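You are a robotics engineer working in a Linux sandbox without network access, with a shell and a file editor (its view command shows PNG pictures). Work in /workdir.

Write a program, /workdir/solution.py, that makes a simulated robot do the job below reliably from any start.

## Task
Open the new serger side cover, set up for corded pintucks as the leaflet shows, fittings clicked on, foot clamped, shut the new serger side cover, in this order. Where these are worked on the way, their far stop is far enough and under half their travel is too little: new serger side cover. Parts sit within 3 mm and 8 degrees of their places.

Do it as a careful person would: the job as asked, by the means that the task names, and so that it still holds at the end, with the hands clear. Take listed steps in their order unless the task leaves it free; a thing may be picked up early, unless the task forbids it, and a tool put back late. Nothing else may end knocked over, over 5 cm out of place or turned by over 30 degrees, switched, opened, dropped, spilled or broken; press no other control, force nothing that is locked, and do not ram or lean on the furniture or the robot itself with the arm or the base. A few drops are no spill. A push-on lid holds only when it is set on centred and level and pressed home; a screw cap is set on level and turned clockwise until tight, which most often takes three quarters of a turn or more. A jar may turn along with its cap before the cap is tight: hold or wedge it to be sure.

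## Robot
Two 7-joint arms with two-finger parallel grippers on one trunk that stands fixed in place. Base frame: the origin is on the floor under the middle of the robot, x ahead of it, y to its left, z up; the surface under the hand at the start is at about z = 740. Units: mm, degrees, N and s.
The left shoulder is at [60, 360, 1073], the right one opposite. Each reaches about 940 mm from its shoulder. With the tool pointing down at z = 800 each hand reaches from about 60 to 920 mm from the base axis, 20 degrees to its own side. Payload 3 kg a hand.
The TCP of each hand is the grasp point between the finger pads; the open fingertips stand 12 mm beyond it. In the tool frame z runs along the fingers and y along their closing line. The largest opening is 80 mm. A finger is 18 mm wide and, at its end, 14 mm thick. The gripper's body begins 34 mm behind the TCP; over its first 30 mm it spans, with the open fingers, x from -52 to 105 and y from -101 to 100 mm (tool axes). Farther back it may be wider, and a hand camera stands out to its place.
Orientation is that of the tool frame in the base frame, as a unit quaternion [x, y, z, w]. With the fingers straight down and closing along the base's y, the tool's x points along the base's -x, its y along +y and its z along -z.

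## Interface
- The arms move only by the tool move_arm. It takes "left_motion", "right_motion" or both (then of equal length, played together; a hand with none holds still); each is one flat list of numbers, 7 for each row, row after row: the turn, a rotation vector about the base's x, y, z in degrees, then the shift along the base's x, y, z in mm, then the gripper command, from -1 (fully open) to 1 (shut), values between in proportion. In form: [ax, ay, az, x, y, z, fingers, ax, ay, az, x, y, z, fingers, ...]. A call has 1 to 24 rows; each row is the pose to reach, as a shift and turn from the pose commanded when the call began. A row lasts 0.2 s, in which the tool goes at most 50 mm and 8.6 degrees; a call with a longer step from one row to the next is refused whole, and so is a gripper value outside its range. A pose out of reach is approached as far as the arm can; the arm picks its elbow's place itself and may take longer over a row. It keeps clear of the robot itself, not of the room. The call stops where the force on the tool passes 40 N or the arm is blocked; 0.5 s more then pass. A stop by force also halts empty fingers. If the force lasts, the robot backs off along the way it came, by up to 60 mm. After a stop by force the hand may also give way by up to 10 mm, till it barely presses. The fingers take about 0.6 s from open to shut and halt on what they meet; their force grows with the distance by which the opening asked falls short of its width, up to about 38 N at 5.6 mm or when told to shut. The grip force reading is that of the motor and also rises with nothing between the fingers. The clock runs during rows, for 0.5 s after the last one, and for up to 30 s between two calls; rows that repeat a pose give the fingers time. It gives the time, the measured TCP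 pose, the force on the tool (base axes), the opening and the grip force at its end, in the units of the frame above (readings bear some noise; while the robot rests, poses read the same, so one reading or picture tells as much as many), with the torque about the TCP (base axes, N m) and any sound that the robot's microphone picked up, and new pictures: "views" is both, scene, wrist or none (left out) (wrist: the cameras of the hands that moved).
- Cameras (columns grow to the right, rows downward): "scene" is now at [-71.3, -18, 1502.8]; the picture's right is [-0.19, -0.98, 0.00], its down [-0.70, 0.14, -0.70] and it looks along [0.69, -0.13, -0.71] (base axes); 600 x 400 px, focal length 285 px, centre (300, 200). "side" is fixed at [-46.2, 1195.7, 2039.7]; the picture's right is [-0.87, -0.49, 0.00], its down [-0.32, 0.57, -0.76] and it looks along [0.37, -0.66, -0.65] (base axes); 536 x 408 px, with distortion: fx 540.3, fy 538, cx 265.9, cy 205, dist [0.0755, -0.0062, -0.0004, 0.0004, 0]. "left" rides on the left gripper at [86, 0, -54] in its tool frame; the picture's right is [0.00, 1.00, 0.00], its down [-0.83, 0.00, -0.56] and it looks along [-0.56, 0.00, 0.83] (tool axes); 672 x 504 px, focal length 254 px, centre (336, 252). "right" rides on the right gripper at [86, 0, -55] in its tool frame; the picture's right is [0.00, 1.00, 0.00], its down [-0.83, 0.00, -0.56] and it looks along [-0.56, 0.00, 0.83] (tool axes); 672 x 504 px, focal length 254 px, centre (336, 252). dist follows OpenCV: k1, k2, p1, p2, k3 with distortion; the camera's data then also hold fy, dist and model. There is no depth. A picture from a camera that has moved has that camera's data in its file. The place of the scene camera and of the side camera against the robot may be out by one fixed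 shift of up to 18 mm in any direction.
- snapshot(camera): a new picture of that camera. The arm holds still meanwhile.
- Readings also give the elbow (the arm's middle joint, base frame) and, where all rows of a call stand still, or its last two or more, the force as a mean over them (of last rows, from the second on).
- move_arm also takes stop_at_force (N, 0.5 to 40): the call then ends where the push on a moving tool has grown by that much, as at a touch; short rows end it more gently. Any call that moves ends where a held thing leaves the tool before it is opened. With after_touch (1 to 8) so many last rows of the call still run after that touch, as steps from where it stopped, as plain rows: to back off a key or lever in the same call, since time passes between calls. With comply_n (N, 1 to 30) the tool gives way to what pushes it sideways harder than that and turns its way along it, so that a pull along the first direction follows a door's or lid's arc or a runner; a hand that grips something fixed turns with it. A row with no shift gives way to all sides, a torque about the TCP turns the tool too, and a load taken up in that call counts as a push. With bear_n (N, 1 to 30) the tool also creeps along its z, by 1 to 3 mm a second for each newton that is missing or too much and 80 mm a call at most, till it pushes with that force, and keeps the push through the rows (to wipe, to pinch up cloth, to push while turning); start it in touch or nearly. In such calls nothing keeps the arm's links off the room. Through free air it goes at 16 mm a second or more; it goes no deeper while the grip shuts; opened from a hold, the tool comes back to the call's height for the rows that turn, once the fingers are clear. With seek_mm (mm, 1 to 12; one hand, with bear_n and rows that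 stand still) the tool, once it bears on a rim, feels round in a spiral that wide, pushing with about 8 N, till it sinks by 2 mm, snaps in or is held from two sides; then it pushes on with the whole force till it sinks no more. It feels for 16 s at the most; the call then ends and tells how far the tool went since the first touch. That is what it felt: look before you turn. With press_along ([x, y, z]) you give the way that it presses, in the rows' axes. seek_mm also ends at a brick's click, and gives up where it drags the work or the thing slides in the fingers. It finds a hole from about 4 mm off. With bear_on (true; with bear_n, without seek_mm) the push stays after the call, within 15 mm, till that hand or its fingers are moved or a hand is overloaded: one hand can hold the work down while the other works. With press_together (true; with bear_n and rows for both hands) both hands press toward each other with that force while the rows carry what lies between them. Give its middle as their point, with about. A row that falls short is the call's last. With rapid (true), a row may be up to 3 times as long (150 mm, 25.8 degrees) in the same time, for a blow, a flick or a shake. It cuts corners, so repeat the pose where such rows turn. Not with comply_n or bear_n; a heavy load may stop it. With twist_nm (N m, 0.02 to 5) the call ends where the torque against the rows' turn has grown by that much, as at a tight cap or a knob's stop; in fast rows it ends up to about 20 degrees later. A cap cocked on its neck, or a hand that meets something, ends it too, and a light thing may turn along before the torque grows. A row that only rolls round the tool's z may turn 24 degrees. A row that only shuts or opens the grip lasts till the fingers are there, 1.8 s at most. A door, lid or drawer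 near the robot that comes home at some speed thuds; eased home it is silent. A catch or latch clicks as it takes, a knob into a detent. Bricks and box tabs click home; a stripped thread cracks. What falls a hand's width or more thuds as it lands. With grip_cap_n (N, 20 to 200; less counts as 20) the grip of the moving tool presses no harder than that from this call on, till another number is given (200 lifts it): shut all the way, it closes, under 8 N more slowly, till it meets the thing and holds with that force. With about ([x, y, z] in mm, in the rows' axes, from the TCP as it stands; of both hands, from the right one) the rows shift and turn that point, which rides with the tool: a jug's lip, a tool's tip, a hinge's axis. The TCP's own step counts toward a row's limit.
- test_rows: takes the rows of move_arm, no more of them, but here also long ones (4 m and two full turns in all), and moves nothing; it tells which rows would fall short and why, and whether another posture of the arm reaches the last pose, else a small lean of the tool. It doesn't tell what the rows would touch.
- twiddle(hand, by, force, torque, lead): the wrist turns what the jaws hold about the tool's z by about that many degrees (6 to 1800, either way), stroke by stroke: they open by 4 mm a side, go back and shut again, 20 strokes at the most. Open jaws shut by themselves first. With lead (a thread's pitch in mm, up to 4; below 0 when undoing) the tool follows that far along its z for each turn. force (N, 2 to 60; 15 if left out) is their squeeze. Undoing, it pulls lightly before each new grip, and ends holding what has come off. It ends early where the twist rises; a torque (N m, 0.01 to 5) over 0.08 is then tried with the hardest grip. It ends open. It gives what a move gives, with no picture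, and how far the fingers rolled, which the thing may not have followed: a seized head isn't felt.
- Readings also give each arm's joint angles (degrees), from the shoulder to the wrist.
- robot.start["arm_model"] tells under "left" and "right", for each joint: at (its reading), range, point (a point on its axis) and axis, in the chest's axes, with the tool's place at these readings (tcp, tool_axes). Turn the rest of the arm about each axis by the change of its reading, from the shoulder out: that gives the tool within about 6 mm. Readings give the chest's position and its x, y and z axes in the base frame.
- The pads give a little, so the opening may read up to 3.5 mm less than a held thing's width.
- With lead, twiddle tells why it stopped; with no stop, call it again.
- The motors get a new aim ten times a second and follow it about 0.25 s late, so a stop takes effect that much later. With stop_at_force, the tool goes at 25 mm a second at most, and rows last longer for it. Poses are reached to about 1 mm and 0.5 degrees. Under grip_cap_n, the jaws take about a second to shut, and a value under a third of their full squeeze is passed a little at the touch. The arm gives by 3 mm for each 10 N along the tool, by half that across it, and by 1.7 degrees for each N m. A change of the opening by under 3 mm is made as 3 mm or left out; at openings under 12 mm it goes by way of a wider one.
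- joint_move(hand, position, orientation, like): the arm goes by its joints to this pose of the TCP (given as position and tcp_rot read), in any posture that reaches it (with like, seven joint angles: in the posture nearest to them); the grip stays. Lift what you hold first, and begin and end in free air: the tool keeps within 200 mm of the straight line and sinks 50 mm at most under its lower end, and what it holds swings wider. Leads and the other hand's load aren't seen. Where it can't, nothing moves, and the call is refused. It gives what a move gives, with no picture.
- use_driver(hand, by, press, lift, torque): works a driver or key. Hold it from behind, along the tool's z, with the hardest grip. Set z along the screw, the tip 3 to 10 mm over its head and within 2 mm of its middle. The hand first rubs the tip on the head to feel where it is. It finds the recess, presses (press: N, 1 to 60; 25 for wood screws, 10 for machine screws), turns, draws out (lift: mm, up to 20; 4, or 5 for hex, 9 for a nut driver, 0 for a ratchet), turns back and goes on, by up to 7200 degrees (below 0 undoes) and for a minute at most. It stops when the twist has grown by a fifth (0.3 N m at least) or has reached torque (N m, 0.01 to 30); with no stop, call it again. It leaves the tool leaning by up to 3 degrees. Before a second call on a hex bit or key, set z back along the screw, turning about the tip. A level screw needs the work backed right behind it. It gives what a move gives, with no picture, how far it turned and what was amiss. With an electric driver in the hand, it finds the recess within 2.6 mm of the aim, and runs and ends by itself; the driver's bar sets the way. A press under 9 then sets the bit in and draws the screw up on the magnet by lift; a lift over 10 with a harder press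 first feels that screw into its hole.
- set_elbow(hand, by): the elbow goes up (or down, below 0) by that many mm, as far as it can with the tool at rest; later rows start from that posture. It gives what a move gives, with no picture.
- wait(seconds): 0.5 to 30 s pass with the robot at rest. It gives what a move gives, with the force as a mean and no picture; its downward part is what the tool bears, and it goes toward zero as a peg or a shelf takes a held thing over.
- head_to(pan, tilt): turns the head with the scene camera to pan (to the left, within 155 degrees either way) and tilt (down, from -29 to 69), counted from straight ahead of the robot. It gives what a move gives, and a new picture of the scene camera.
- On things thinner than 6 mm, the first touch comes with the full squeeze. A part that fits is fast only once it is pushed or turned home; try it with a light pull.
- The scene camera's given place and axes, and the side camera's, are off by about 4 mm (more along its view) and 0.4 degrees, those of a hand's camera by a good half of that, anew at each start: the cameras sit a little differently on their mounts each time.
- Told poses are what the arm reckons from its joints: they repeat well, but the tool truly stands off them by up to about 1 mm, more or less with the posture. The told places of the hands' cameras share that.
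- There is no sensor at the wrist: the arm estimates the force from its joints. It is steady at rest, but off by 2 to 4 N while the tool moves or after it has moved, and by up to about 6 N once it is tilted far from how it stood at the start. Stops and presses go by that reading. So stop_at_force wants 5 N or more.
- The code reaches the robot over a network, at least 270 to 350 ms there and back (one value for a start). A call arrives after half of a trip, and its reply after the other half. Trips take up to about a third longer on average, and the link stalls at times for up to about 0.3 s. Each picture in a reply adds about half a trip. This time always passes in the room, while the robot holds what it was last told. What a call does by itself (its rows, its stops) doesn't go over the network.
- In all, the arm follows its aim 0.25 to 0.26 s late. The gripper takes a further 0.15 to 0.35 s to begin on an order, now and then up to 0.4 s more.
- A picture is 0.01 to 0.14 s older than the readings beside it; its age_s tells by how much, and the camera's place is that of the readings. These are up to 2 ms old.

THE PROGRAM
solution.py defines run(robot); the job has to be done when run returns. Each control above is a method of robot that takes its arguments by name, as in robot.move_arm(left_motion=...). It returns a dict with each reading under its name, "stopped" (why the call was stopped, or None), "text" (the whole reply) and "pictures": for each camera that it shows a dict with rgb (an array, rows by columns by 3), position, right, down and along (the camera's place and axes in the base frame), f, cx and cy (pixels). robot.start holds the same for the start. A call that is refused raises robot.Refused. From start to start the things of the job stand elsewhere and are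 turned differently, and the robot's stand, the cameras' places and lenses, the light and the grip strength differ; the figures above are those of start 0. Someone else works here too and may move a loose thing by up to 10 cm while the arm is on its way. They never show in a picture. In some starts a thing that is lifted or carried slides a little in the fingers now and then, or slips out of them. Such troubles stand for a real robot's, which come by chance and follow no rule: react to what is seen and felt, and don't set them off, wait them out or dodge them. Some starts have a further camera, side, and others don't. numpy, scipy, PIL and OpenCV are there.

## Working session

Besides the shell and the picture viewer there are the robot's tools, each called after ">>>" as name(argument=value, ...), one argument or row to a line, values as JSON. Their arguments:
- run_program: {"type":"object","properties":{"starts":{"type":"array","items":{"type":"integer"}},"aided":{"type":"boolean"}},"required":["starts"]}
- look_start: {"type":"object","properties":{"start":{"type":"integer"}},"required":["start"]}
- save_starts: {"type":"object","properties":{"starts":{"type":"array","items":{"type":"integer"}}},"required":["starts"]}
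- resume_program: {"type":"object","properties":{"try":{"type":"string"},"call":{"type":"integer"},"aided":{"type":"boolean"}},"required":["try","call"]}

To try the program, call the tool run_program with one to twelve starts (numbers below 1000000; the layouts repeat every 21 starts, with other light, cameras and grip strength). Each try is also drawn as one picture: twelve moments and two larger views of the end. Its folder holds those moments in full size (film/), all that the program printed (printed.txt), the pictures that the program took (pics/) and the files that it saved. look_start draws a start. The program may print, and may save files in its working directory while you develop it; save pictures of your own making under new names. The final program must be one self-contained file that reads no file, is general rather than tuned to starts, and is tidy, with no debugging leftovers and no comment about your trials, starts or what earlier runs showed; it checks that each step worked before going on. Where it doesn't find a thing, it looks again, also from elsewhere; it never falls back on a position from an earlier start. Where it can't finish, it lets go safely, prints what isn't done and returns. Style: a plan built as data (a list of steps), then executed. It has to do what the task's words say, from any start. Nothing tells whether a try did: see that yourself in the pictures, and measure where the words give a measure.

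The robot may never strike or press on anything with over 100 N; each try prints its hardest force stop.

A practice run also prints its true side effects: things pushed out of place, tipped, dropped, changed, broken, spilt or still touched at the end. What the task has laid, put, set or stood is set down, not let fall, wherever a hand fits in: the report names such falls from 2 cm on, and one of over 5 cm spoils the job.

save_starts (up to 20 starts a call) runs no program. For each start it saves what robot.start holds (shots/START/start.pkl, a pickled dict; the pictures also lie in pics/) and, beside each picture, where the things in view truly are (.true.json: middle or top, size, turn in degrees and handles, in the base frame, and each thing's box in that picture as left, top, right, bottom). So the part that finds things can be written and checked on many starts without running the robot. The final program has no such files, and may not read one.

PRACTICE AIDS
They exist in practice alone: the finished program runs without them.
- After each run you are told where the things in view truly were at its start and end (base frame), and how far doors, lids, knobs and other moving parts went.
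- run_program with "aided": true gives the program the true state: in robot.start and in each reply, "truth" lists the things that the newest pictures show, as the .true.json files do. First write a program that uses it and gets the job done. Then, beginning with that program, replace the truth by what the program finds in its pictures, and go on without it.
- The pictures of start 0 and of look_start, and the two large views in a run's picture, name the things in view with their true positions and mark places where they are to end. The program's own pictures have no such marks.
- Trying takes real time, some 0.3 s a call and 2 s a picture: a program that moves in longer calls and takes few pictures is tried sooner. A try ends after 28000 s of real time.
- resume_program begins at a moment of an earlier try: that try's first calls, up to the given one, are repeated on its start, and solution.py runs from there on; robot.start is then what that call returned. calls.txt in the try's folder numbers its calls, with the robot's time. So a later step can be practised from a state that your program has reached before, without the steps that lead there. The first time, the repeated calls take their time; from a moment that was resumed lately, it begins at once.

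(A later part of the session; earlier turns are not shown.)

>>> run_program(
  starts=[124,118,126,121,125,122],
  aided=true,
)

```text
start 124: the program ran to its end; ended at 478 s after 208 calls; force stops 0; side effects: none; picture: runs/053_start124/film.png
truly, at the start (base frame, mm): new serger side cover middle [379.0, -69.0, 809.0], turned to -0.0 degrees (shut 0.0, open 55.0); corded tuck foot middle [429.0, 231.0, 764.0], turned -97.0 degrees; cone holder middle [553.0, -393.0, 762.0], turned -117.0 degrees; serger cone middle [646.0, -516.0, 796.0], turned -99.0 degrees; cone holder middle [403.0, -440.0, 762.0], turned -90.0 degrees; serger cone middle [618.0, -623.0, 796.0], turned -78.0 degrees; cone holder middle [479.0, -613.0, 762.0], turned -122.0 degrees; serger cone middle [559.0, -471.0, 796.0], turned -92.0 degrees; cord reel middle [467.0, -357.0, 758.0], turned -121.0 degrees; pintuck guide middle [426.0, 180.0, 763.0], turned -97.0 degrees; reel cap middle [402.0, -542.0, 746.0], turned -76.0 degrees; thread bar middle [751.0, -380.0, 840.0], turned -162.0 degrees; new serger stitch length dial middle [522.0, -333.0, 962.0], turned to 90.0 degrees (shut 0.0, open 180.0); new serger hem selector middle [471.0, -282.0, 964.0], slid to -0.0 (shut 0.0, open 14.0); new serger speed slider middle [426.0, -150.0, 959.0], slid to 0.0 (shut 0.0, open 20.0); new serger presser foot lever middle [391.0, -2.0, 912.0], turned to 0.0 degrees (shut 0.0, open 50.0)
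truly, at the end (base frame, mm): new serger side cover middle [379.0, -69.0, 809.0], turned to -0.0 degrees (shut 0.0, open 55.0); corded tuck foot middle [334.0, -20.0, 744.0], turned -137.0 degrees; cone holder middle [553.0, -393.0, 762.0], turned -117.0 degrees; serger cone middle [646.0, -516.0, 796.0], turned -99.0 degrees; cone holder middle [403.0, -440.0, 762.0], turned -90.0 degrees; serger cone middle [618.0, -623.0, 796.0], turned -78.0 degrees; cone holder middle [479.0, -613.0, 762.0], turned -122.0 degrees; serger cone middle [559.0, -471.0, 796.0], turned -92.0 degrees; cord reel middle [467.0, -357.0, 758.0], turned -121.0 degrees; pintuck guide middle [426.0, 180.0, 763.0], turned -97.0 degrees; reel cap middle [402.0, -542.0, 746.0], turned -76.0 degrees; thread bar middle [751.0, -380.0, 840.0], turned -162.0 degrees; new serger stitch length dial middle [522.0, -333.0, 962.0], turned to 90.0 degrees (shut 0.0, open 180.0); new serger hem selector middle [471.0, -282.0, 964.0], slid to -0.0 (shut 0.0, open 14.0); new serger speed slider middle [426.0, -150.0, 959.0], slid to 0.0 (shut 0.0, open 20.0); new serger threading door middle [474.0, -281.0, 850.0], turned to -0.0 degrees (shut 0.0, open 85.0)
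truly, parts that move: new serger side cover turns from 0 (shut) to 55 (open) degrees: -0 at the start, -0 to -0 on the way, -0 at the end; new serger stitch length dial turns from 0 (shut) to 180 (open) degrees: 90 at the start, 90 to 90 on the way, 90 at the end; new serger hem selector slides from 0 (shut) to 14 (open) mm: -0 at the start, -0 to -0 on the way, -0 at the end; new serger speed slider slides from 0 (shut) to 20 (open) mm: 0 at the start, 0 to 0 on the way, 0 at the end; new serger presser foot lever turns from 0 (shut) to 50 (open) degrees: 0 at the start, 0 to 0 on the way, 0 at the end; new serger threading door turns from 0 (shut) to 85 (open) degrees: -0 at the start, -0 to -0 on the way, -0 at the end; new serger needle bar slides from 0 (shut) to 14 (open) mm: -0 at the start, -0 to -0 on the way, -0 at the end; new serger differential feed lever turns from -15 (shut) to 38 (open) degrees: -0 at the start, -0 to -0 on the way, -0 at the end
[66] trouble: lay the foot ready on the needle plate: let go
[124] trouble: lay the foot ready on the needle plate: no hand can bring the foot to its place
[137] trouble: lay the foot ready on the needle plate: no hand can bring the foot to its place
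[150] trouble: lay the foot ready on the needle plate: no hand can bring the foot to its place
[164] trouble: lay the foot ready on the needle plate: no hand can bring the foot to its place
[177] trouble: lay the foot ready on the needle plate: no hand can bring the foot to its place
[190] trouble: lay the foot ready on the needle plate: no hand can bring the foot to its place
[204] trouble: lay the foot ready on the needle plate: no hand can bring the foot to its place
[208] not done: lay the foot ready on the needle plate; lay the guide ready on the bed; open the side cover; slide the foot under the presser bar; clamp the foot with the lever; try the foot with a light pull; click the guide into its pocket; shut the side cover; take the hands clear
calls 208 cpu 102

start 118: the program ran to its end; ended at 1012 s after 490 calls; force stops 0; side effects: none; picture: runs/053_start118/film.png
truly, at the start (base frame, mm): new serger side cover middle [579.0, 131.0, 809.0], turned to -0.0 degrees (shut 0.0, open 55.0); corded tuck foot middle [728.0, 442.0, 764.0], turned -117.0 degrees; cone holder middle [664.0, -247.0, 762.0], turned -81.0 degrees; serger cone middle [773.0, -318.0, 796.0], turned -92.0 degrees; cone holder middle [758.0, -230.0, 762.0], turned -108.0 degrees; serger cone middle [783.0, -460.0, 796.0], turned -92.0 degrees; cone holder middle [643.0, -440.0, 762.0], turned -65.0 degrees; serger cone middle [662.0, -155.0, 796.0], turned -109.0 degrees; cord reel middle [583.0, -250.0, 758.0], turned -100.0 degrees; pintuck guide middle [708.0, 395.0, 763.0], turned -117.0 degrees; reel cap middle [696.0, -326.0, 746.0], turned -85.0 degrees; thread bar middle [949.0, -327.0, 840.0], turned -159.0 degrees; new serger speed slider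 middle [626.0, 50.0, 959.0], slid to 0.0 (shut 0.0, open 20.0); new serger presser foot lever middle [591.0, 198.0, 912.0], turned to 0.0 degrees (shut 0.0, open 50.0); new serger presser bar middle [650.0, 107.0, 898.0], slid to 0.0 (shut 0.0, open 7.0); new serger needle bar middle [615.0, 94.0, 891.0], slid to -0.0 (shut 0.0, open 14.0)
truly, at the end (base frame, mm): new serger side cover middle [561.0, 179.0, 806.0], turned to 55.0 degrees (shut 0.0, open 55.0); corded tuck foot middle [614.0, 93.0, 859.0], turned -67.0 degrees; cone holder middle [664.0, -247.0, 762.0], turned -81.0 degrees; serger cone middle [773.0, -318.0, 796.0], turned -92.0 degrees; cone holder middle [758.0, -230.0, 762.0], turned -108.0 degrees; serger cone middle [783.0, -460.0, 796.0], turned -92.0 degrees; cone holder middle [643.0, -440.0, 762.0], turned -65.0 degrees; serger cone middle [662.0, -155.0, 796.0], turned -109.0 degrees; cord reel middle [583.0, -250.0, 758.0], turned -100.0 degrees; pintuck guide middle [547.0, 18.0, 862.0], turned 158.0 degrees; reel cap middle [696.0, -326.0, 746.0], turned -85.0 degrees; thread bar middle [949.0, -327.0, 840.0], turned -159.0 degrees
truly, parts that move: new serger side cover turns from 0 (shut) to 55 (open) degrees: -0 at the start, -0 to 55 on the way, 55 at the end; new serger speed slider slides from 0 (shut) to 20 (open) mm: 0 at the start, 0 to 0 on the way, 0 at the end; new serger presser foot lever turns from 0 (shut) to 50 (open) degrees: 0 at the start, 0 to 50 on the way, 50 at the end; new serger presser bar slides from 0 (shut) to 7 (open) mm: 0 at the start, 0 to 6.6 on the way, 6.5 at the end; new serger needle bar slides from 0 (shut) to 14 (open) mm: -0 at the start, -0 to -0 on the way, -0 at the end; new serger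 hem selector slides from 0 (shut) to 14 (open) mm: -0 at the start, -0 to -0 on the way, -0 at the end; new serger stitch length dial turns from 0 (shut) to 180 (open) degrees: 90 at the start, 90 to 90 on the way, 90 at the end; new serger looper cover turns from 0 (shut) to 80 (open) degrees: 0 at the start, 0 to 0 on the way, -0 at the end
[56] trouble: lay the foot ready on the needle plate: let go
[191] trouble: lay the guide ready on the bed: let go
[375] trouble: click the guide into its pocket: the fingers don't come down beside the guide's tube
[391] trouble: click the guide into its pocket: the fingers don't come down beside the guide's tube
[407] trouble: click the guide into its pocket: the fingers don't come down beside the guide's tube
[423] trouble: click the guide into its pocket: the fingers don't come down beside the guide's tube
[439] trouble: click the guide into its pocket: the fingers don't come down beside the guide's tube
[454] trouble: click the guide into its pocket: the fingers don't come down beside the guide's tube
[471] trouble: click the guide into its pocket: the fingers don't come down beside the guide's tube
[487] trouble: click the guide into its pocket: the fingers don't come down beside the guide's tube
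[490] not done: click the guide into its pocket; shut the side cover; take the hands clear
calls 490 cpu 145

start 126: the program ran to its end; ended at 1296 s after 591 calls; force stops 1, the hardest at 40 N; side effects: none; picture: runs/053_start126/film.png
truly, at the start (base frame, mm): new serger side cover middle [479.0, 31.0, 809.0], turned to -0.0 degrees (shut 0.0, open 55.0); corded tuck foot middle [593.0, 250.0, 764.0], turned -81.0 degrees; cone holder middle [605.0, -250.0, 762.0], turned -110.0 degrees; serger cone middle [761.0, -443.0, 796.0], turned -95.0 degrees; cone holder middle [587.0, -406.0, 762.0], turned -95.0 degrees; serger cone middle [675.0, -543.0, 796.0], turned -88.0 degrees; cone holder middle [547.0, -521.0, 762.0], turned -95.0 degrees; serger cone middle [663.0, -399.0, 796.0], turned -106.0 degrees; cord reel middle [394.0, -301.0, 758.0], turned -106.0 degrees; pintuck guide middle [605.0, 201.0, 763.0], turned -81.0 degrees; reel cap middle [513.0, -310.0, 746.0], turned -103.0 degrees; thread bar middle [830.0, -279.0, 840.0], turned -177.0 degrees; new serger hem selector middle [571.0, -182.0, 964.0], slid to -0.0 (shut 0.0, open 14.0); new serger stitch length dial middle [622.0, -233.0, 962.0], turned to 90.0 degrees (shut 0.0, open 180.0); new serger presser foot lever middle [491.0, 98.0, 912.0], turned to 0.0 degrees (shut 0.0, open 50.0); new serger speed slider middle [526.0, -50.0, 959.0], slid to 0.0 (shut 0.0, open 20.0)
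truly, at the end (base frame, mm): new serger side cover middle [479.0, 31.0, 809.0], turned to 0.0 degrees (shut 0.0, open 55.0); corded tuck foot middle [514.0, -7.0, 859.0], turned -69.0 degrees; cone holder middle [605.0, -250.0, 762.0], turned -110.0 degrees; serger cone middle [761.0, -443.0, 796.0], turned -95.0 degrees; cone holder middle [587.0, -406.0, 762.0], turned -95.0 degrees; serger cone middle [675.0, -543.0, 796.0], turned -88.0 degrees; cone holder middle [547.0, -521.0, 762.0], turned -95.0 degrees; serger cone middle [663.0, -399.0, 796.0], turned -106.0 degrees; cord reel middle [394.0, -301.0, 758.0], turned -106.0 degrees; pintuck guide middle [470.0, -18.0, 856.0], turned -71.0 degrees; reel cap middle [513.0, -310.0, 746.0], turned -103.0 degrees; thread bar middle [830.0, -279.0, 840.0], turned -177.0 degrees; new serger stitch length dial middle [622.0, -233.0, 962.0], turned to 90.0 degrees (shut 0.0, open 180.0); new serger hem selector middle [571.0, -182.0, 964.0], slid to -0.0 (shut 0.0, open 14.0)
truly, parts that move: new serger side cover turns from 0 (shut) to 55 (open) degrees: -0 at the start, -0 to 55 on the way, 0 at the end; new serger hem selector slides from 0 (shut) to 14 (open) mm: -0 at the start, -0 to -0 on the way, -0 at the end; new serger stitch length dial turns from 0 (shut) to 180 (open) degrees: 90 at the start, 90 to 90 on the way, 90 at the end; new serger presser foot lever turns from 0 (shut) to 50 (open) degrees: 0 at the start, 0 to 50 on the way, 50 at the end; new serger speed slider slides from 0 (shut) to 20 (open) mm: 0 at the start, 0 to 0 on the way, 0 at the end; new serger threading door turns from 0 (shut) to 85 (open) degrees: -0 at the start, -0 to -0 on the way, -0 at the end; new serger needle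 bar slides from 0 (shut) to 14 (open) mm: -0 at the start, -0 to -0 on the way, -0 at the end; new serger presser bar slides from 0 (shut) to 7 (open) mm: 0 at the start, 0 to 6.6 on the way, 6.6 at the end
[57] trouble: lay the foot ready on the needle plate: let go
[178] trouble: lay the guide ready on the bed: let go
[250] trouble: lay the guide ready on the bed: what was gripped has slipped out of the fingers
[340] trouble: lay the guide ready on the bed: what was gripped has slipped out of the fingers
calls 591 cpu 269

start 121: the program ran to its end; ended at 1286 s after 566 calls; force stops 1, the hardest at 40 N; side effects: none; picture: runs/053_start121/film.png
truly, at the start (base frame, mm): new serger side cover middle [429.0, 81.0, 809.0], turned to -0.0 degrees (shut 0.0, open 55.0); corded tuck foot middle [563.0, 285.0, 764.0], turned -112.0 degrees; cone holder middle [457.0, -294.0, 762.0], turned -116.0 degrees; serger cone middle [723.0, -334.0, 796.0], turned -114.0 degrees; cone holder middle [544.0, -376.0, 762.0], turned -85.0 degrees; serger cone middle [659.0, -425.0, 796.0], turned -72.0 degrees; cone holder middle [496.0, -467.0, 762.0], turned -83.0 degrees; serger cone middle [628.0, -276.0, 796.0], turned -74.0 degrees; cord reel middle [481.0, -178.0, 758.0], turned -111.0 degrees; pintuck guide middle [548.0, 236.0, 763.0], turned -112.0 degrees; reel cap middle [351.0, -335.0, 746.0], turned -88.0 degrees; thread bar middle [913.0, -205.0, 840.0], turned -153.0 degrees; new serger presser foot lever middle [441.0, 148.0, 912.0], turned to 0.0 degrees (shut 0.0, open 50.0); new serger stitch length dial middle [572.0, -183.0, 962.0], turned to 90.0 degrees (shut 0.0, open 180.0); new serger speed slider middle [476.0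, 0.0, 959.0], slid to 0.0 (shut 0.0, open 20.0); new serger presser bar middle [500.0, 57.0, 898.0], slid to 0.0 (shut 0.0, open 7.0)
truly, at the end (base frame, mm): new serger side cover middle [429.0, 81.0, 809.0], turned to 0.0 degrees (shut 0.0, open 55.0); corded tuck foot middle [464.0, 43.0, 859.0], turned -70.0 degrees; cone holder middle [457.0, -294.0, 762.0], turned -116.0 degrees; serger cone middle [723.0, -334.0, 796.0], turned -114.0 degrees; cone holder middle [544.0, -376.0, 762.0], turned -85.0 degrees; serger cone middle [659.0, -425.0, 796.0], turned -72.0 degrees; cone holder middle [496.0, -467.0, 762.0], turned -83.0 degrees; serger cone middle [628.0, -276.0, 796.0], turned -74.0 degrees; cord reel middle [481.0, -178.0, 758.0], turned -111.0 degrees; pintuck guide middle [420.0, 32.0, 856.0], turned -71.0 degrees; reel cap middle [351.0, -335.0, 746.0], turned -88.0 degrees; thread bar middle [913.0, -205.0, 840.0], turned -153.0 degrees; new serger presser foot lever middle [446.0, 150.0, 900.0], turned to 50.0 degrees (shut 0.0, open 50.0); new serger stitch length dial middle [572.0, -183.0, 962.0], turned to 90.0 degrees (shut 0.0, open 180.0); new serger hem selector middle [521.0, -132.0, 964.0], slid to -0.0 (shut 0.0, open 14.0)
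truly, parts that move: new serger side cover turns from 0 (shut) to 55 (open) degrees: -0 at the start, -0 to 55 on the way, 0 at the end; new serger presser foot lever turns from 0 (shut) to 50 (open) degrees: 0 at the start, 0 to 50 on the way, 50 at the end; new serger stitch length dial turns from 0 (shut) to 180 (open) degrees: 90 at the start, 90 to 90 on the way, 90 at the end; new serger speed slider slides from 0 (shut) to 20 (open) mm: 0 at the start, 0 to 0 on the way, 0 at the end; new serger presser bar slides from 0 (shut) to 7 (open) mm: 0 at the start, 0 to 6.6 on the way, 6.5 at the end; new serger hem selector slides from 0 (shut) to 14 (open) mm: -0 at the start, -0 to -0 on the way, -0 at the end; new serger needle bar slides from 0 (shut) to 14 (open) mm: -0 at the start, -0 to -0 on the way, -0 at the end; new serger threading door turns from 0 (shut) to 85 (open) degrees: -0 at the start, -0 to -0 on the way, -0 at the end
[54] trouble: lay the foot ready on the needle plate: what was gripped has slipped out of the fingers
[199] trouble: lay the guide ready on the bed: let go
[277] trouble: lay the guide ready on the bed: the left hand was stopped: stopped in row 2 (left hand): the force on the tool passed its limit at 40 N (the readings are from after the stop); the commanded pose is now the measured one
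[315] trouble: lay the guide ready on the bed: what was gripped has slipped out of the fingers
calls 566 cpu 262

start 125: the program ran to its end; ended at 995 s after 446 calls; force stops 0; side effects: none; picture: runs/053_start125/film.png
truly, at the start (base frame, mm): new serger side cover middle [479.0, 31.0, 809.0], turned to -0.0 degrees (shut 0.0, open 55.0); corded tuck foot middle [523.0, 235.0, 764.0], turned -106.0 degrees; cone holder middle [528.0, -231.0, 762.0], turned -94.0 degrees; serger cone middle [680.0, -429.0, 796.0], turned -82.0 degrees; cone holder middle [549.0, -336.0, 762.0], turned -90.0 degrees; serger cone middle [781.0, -459.0, 796.0], turned -82.0 degrees; cone holder middle [673.0, -525.0, 762.0], turned -52.0 degrees; serger cone middle [668.0, -342.0, 796.0], turned -113.0 degrees; cord reel middle [617.0, -251.0, 758.0], turned -74.0 degrees; pintuck guide middle [513.0, 185.0, 763.0], turned -106.0 degrees; reel cap middle [477.0, -313.0, 746.0], turned -105.0 degrees; thread bar middle [978.0, -323.0, 840.0], turned 178.0 degrees; new serger hem selector middle [571.0, -182.0, 964.0], slid to -0.0 (shut 0.0, open 14.0); new serger stitch length dial middle [622.0, -233.0, 962.0], turned to 90.0 degrees (shut 0.0, open 180.0); new serger speed slider middle [526.0, -50.0, 959.0], slid to 0.0 (shut 0.0, open 20.0); new serger presser foot lever middle [491.0, 98.0, 912.0], turned to 0.0 degrees (shut 0.0, open 50.0)
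truly, at the end (base frame, mm): new serger side cover middle [479.0, 31.0, 809.0], turned to -0.0 degrees (shut 0.0, open 55.0); corded tuck foot middle [514.0, -6.0, 859.0], turned -68.0 degrees; cone holder middle [528.0, -231.0, 762.0], turned -94.0 degrees; serger cone middle [680.0, -429.0, 796.0], turned -82.0 degrees; cone holder middle [549.0, -336.0, 762.0], turned -90.0 degrees; serger cone middle [781.0, -459.0, 796.0], turned -82.0 degrees; cone holder middle [673.0, -525.0, 762.0], turned -52.0 degrees; serger cone middle [668.0, -342.0, 796.0], turned -113.0 degrees; cord reel middle [617.0, -251.0, 758.0], turned -74.0 degrees; pintuck guide middle [470.0, -18.0, 856.0], turned -71.0 degrees; reel cap middle [477.0, -313.0, 746.0], turned -105.0 degrees; thread bar middle [978.0, -323.0, 840.0], turned 178.0 degrees; new serger stitch length dial middle [622.0, -233.0, 962.0], turned to 90.0 degrees (shut 0.0, open 180.0); new serger hem selector middle [571.0, -182.0, 964.0], slid to -0.0 (shut 0.0, open 14.0)
truly, parts that move: new serger side cover turns from 0 (shut) to 55 (open) degrees: -0 at the start, -0 to 55 on the way, -0 at the end; new serger hem selector slides from 0 (shut) to 14 (open) mm: -0 at the start, -0 to -0 on the way, -0 at the end; new serger stitch length dial turns from 0 (shut) to 180 (open) degrees: 90 at the start, 90 to 90 on the way, 90 at the end; new serger speed slider slides from 0 (shut) to 20 (open) mm: 0 at the start, 0 to 0 on the way, 0 at the end; new serger presser foot lever turns from 0 (shut) to 50 (open) degrees: 0 at the start, 0 to 50 on the way, 50 at the end; new serger threading door turns from 0 (shut) to 85 (open) degrees: -0 at the start, -0 to -0 on the way, -0 at the end; new serger needle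 bar slides from 0 (shut) to 14 (open) mm: -0 at the start, -0 to -0 on the way, -0 at the end; new serger presser bar slides from 0 (shut) to 7 (open) mm: 0 at the start, 0 to 6.6 on the way, 6.5 at the end
[60] trouble: lay the foot ready on the needle plate: let go
[182] trouble: lay the guide ready on the bed: let go
calls 446 cpu 173

start 122: the program ran to its end; ended at 1346 s after 547 calls; force stops 1, the hardest at 89 N; side effects: none; picture: runs/053_start122/film.png
truly, at the start (base frame, mm): new serger side cover middle [579.0, -69.0, 809.0], turned to -0.0 degrees (shut 0.0, open 55.0); corded tuck foot middle [701.0, 251.0, 764.0], turned -83.0 degrees; cone holder middle [613.0, -399.0, 762.0], turned -114.0 degrees; serger cone middle [779.0, -529.0, 796.0], turned -83.0 degrees; cone holder middle [679.0, -530.0, 762.0], turned -87.0 degrees; serger cone middle [783.0, -636.0, 796.0], turned -97.0 degrees; cone holder middle [611.0, -591.0, 762.0], turned -88.0 degrees; serger cone middle [773.0, -397.0, 796.0], turned -55.0 degrees; cord reel middle [498.0, -394.0, 758.0], turned -87.0 degrees; pintuck guide middle [711.0, 201.0, 763.0], turned -83.0 degrees; reel cap middle [700.0, -453.0, 746.0], turned -96.0 degrees; thread bar middle [974.0, -464.0, 840.0], turned 172.0 degrees; new serger hem selector middle [671.0, -281.0, 964.0], slid to -0.0 (shut 0.0, open 14.0); new serger presser foot lever middle [591.0, -2.0, 912.0], turned to 0.0 degrees (shut 0.0, open 50.0); new serger stitch length dial middle [722.0, -333.0, 962.0], turned to 90.0 degrees (shut 0.0, open 180.0); new serger speed slider middle [626.0, -150.0, 959.0], slid to 0.0 (shut 0.0, open 20.0)
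truly, at the end (base frame, mm): new serger side cover middle [579.0, -69.0, 809.0], turned to 0.0 degrees (shut 0.0, open 55.0); corded tuck foot middle [581.0, -117.0, 859.0], turned -71.0 degrees; cone holder middle [613.0, -399.0, 762.0], turned -114.0 degrees; serger cone middle [779.0, -529.0, 796.0], turned -83.0 degrees; cone holder middle [679.0, -530.0, 762.0], turned -87.0 degrees; serger cone middle [783.0, -636.0, 796.0], turned -97.0 degrees; cone holder middle [611.0, -591.0, 762.0], turned -88.0 degrees; serger cone middle [773.0, -397.0, 796.0], turned -55.0 degrees; cord reel middle [498.0, -394.0, 758.0], turned -87.0 degrees; pintuck guide middle [558.0, -5.0, 746.0], turned -46.0 degrees; reel cap middle [700.0, -453.0, 746.0], turned -96.0 degrees; thread bar middle [974.0, -464.0, 840.0], turned 172.0 degrees; new serger hem selector middle [671.0, -281.0, 964.0], slid to -0.0 (shut 0.0, open 14.0); new serger stitch length dial middle [722.0, -333.0, 962.0], turned to 90.0 degrees (shut 0.0, open 180.0)
truly, parts that move: new serger side cover turns from 0 (shut) to 55 (open) degrees: -0 at the start, -0 to 2.4 on the way, 0 at the end; new serger hem selector slides from 0 (shut) to 14 (open) mm: -0 at the start, -0 to -0 on the way, -0 at the end; new serger presser foot lever turns from 0 (shut) to 50 (open) degrees: 0 at the start, 0 to 0 on the way, 0 at the end; new serger stitch length dial turns from 0 (shut) to 180 (open) degrees: 90 at the start, 90 to 90 on the way, 90 at the end; new serger speed slider slides from 0 (shut) to 20 (open) mm: 0 at the start, 0 to 0 on the way, 0 at the end; new serger needle bar slides from 0 (shut) to 14 (open) mm: -0 at the start, -0 to -0 on the way, -0 at the end; new serger presser bar slides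 from 0 (shut) to 7 (open) mm: 0 at the start, 0 to 0 on the way, 0 at the end; new serger threading door turns from 0 (shut) to 85 (open) degrees: -0 at the start, -0 to -0 on the way, -0 at the end
[58] trouble: lay the foot ready on the needle plate: let go
[185] trouble: lay the guide ready on the bed: let go
[247] trouble: lay the guide ready on the bed: the fingers have missed the guide
[277] trouble: lay the guide ready on the bed: the guide isn't to be seen
[331] trouble: lay the guide ready on the bed: the guide isn't to be seen
[405] trouble: lay the guide ready on the bed: the guide wasn't seen as expected
[441] trouble: lay the guide ready on the bed: the guide wasn't seen as expected
[454] trouble: lay the guide ready on the bed: the guide isn't to be seen
[544] trouble: lay the guide ready on the bed: the guide wasn't seen as expected
[547] not done: lay the guide ready on the bed; open the side cover; slide the foot under the presser bar; clamp the foot with the lever; try the foot with a light pull; click the guide into its pocket; shut the side cover; take the hands clear
calls 547 cpu 437
```

```bash
cd /workdir; ls; cat lg.sh; cat /tmp/sim_round.txt | tail -30; wc -l src/*.py; ps aux | grep python | head
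```

```text
__pycache__
ba.py
built.py
cal0_left.npy
cal0_right.npy
dev.py
devtail.py
e1.py
e2.py
e3.py
e4.py
e_tmp.py
ed.py
exp
geo.py
lay.py
lg.sh
mk.sh
mont.py
ortho.py
pics
rs.sh
runinfo.sh
runs
shots
solution.py
src
start0
t2.py
t_bar.py
t_bed.py
t_bed2.py
t_bench.py
t_cache.py
t_cal.py
t_choose.py
t_close.py
t_col.py
t_dbg.py
t_dbg2.py
t_drop.py
t_fin.py
t_find.py
t_fit.py
t_fixed.py
t_foot.py
t_hold.py
t_ik.py
t_lay.py
t_lie.py
t_lint.py
t_mach.py
t_mouth.py
t_near.py
t_pl.py
t_place.py
t_plb.py
t_plc.py
t_plv.py
t_run.py
t_self.py
t_shape.py
t_sim.py
t_stage.py
t_stand.py
t_state.py
t_survey.py
t_tmp.py
t_var.py
v
xlib.py
#!/bin/bash
# lg.sh RUN START [from] [to] : dev log between call numbers
awk -v a=${3:-0} -v b=${4:-99999} '{n=substr($1,2)+0; if($1!~/^\[/||(n>=a&&n<=b))print}' /workdir/runs/$1_start$2/log.txt | grep -v "ROUTE\|grip (" | uniq | awk '{k=$3 $4; if($3=="plan"&&k==p){c++; if(c>1)next} else c=0; p=k; print}' | cut -c1-${W:-180} | head -${N:-70}
FAIL 70 s13 yellow cone [189, -377, 761] L96 {no hand can bring the yellow cone } 1s
ok   71 s19 holder 3 [104, -391, 758] L107 ASIDER20@t ASIDER0@t ASIDER30(10s,12)@t R37(5s,11)@tu R-43>70(12,6)@b R0(12,11) 57s
ok   72 s20 reel [-125, -377, 760] L0 R-60(12,6) 16s
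ok   73 s17 yellow cone [-101, -628, 801] L0 R50 3s
ok   74 s4 cap [-53, -410, 746] L180 R-50>70(6s,12)L60@b R10(12,11) 6s
ok   75 s13 holder 2 [114, -325, 971] L0 R30(2,12)@b L-30(11,11) 21s
ok   76 s11 reel [12, -460, 761] L90 R30>-60(10,12)@b R60(12,6) 21s
ok   77 s1 reel [-145, -315, 761] L90 R-10>80@b R60(12,6) 14s
FAIL 78 s15 yellow cone [250, -284, 761] L96 {no hand can bring the yellow cone } 2s
ok   79 s2 cap [45, -377, 746] L0 R30(12s,12) 3s
ok   80 s19 blue cone [-103, -501, 801] L0 R0 1s
FAIL 81 s1 yellow cone [193, -333, 801] L0 {no hand can bring the yellow cone } 54s
ok   82 s15 cap [5, -367, 746] L180 R-50>70(6s,12)L60@b R10(12,11) 7s
ok   83 s15 holder 3 [-3, -438, 762] L0 R0(12,11) 2s
FAIL 84 s13 blue cone [149, -415, 761] L96 {no hand can bring the blue cone to} 1s
FAIL 85 s14 holder 1 [203, -350, 762] L180 {no hand can bring the holder 1 to } 90s
ok   86 s20 orange cone [96, -398, 801] L0 R40(10s,12) 3s
FAIL 87 s12 orange cone [160, -366, 761] L96 {no hand can bring the orange cone } 5s
FAIL 88 s10 holder 2 [251, -300, 758] L107 {no hand can bring the holder 2 to } 6s
ok   89 s18 orange cone [51, -609, 761] L96 R-6>90@b L0 4s
ok   90 s13 holder 3 [-41, -379, 758] L107 R-43>70(4s,9)@b R-40(12,11)^17 11s
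ok   91 s15 holder 3 [-5, -421, 758] L107 R-28>90(5,10)@b R0(12,11) 6s
ok   92 s9 orange cone [82, -485, 801] L0 R-10(12s,12) 3s
ok   93 s20 cap [-81, -393, 746] L180 R-50>70(6s,12)L60@b R10(12,11) 6s
ok   94 s0 holder 2 [-87, -483, 758] L107 R-7>90(11,8)L10@b R10 4s
ok   95 s9 orange cone [101, -526, 761] L96 R-34>70(12s,12)@b L0 5s
FAIL 96 s17 blue cone [79, -403, 761] L96 {no hand can bring the blue cone to} 4s
ok   97 s2 blue cone [174, -425, 761] L96 R39(7,7)@bu R24(5,8)@tu R-26>70(10,12)@b R30 15s
ok   98 s7 cap [-161, -292, 746] L180 R-50>70(6,12)L60@b R10(12,11) 5s
FAIL 99 s20 orange cone [199, -201, 761] L96 {no hand can bring the orange cone } 2s
   161 src/a_math.py
   146 src/b_body.py
   103 src/c_scene.py
   305 src/d_hand.py
   105 src/e_eye.py
   200 src/f_fit.py
    62 src/f_mount.py
   202 src/g_parts.py
   307 src/h_bench.py
   194 src/i_stance.py
   351 src/j_work.py
   300 src/k_job.py
  2436 total
agent    17421  0.0  0.0   4320  2644 ?        S    13:24   0:00 grep python
```

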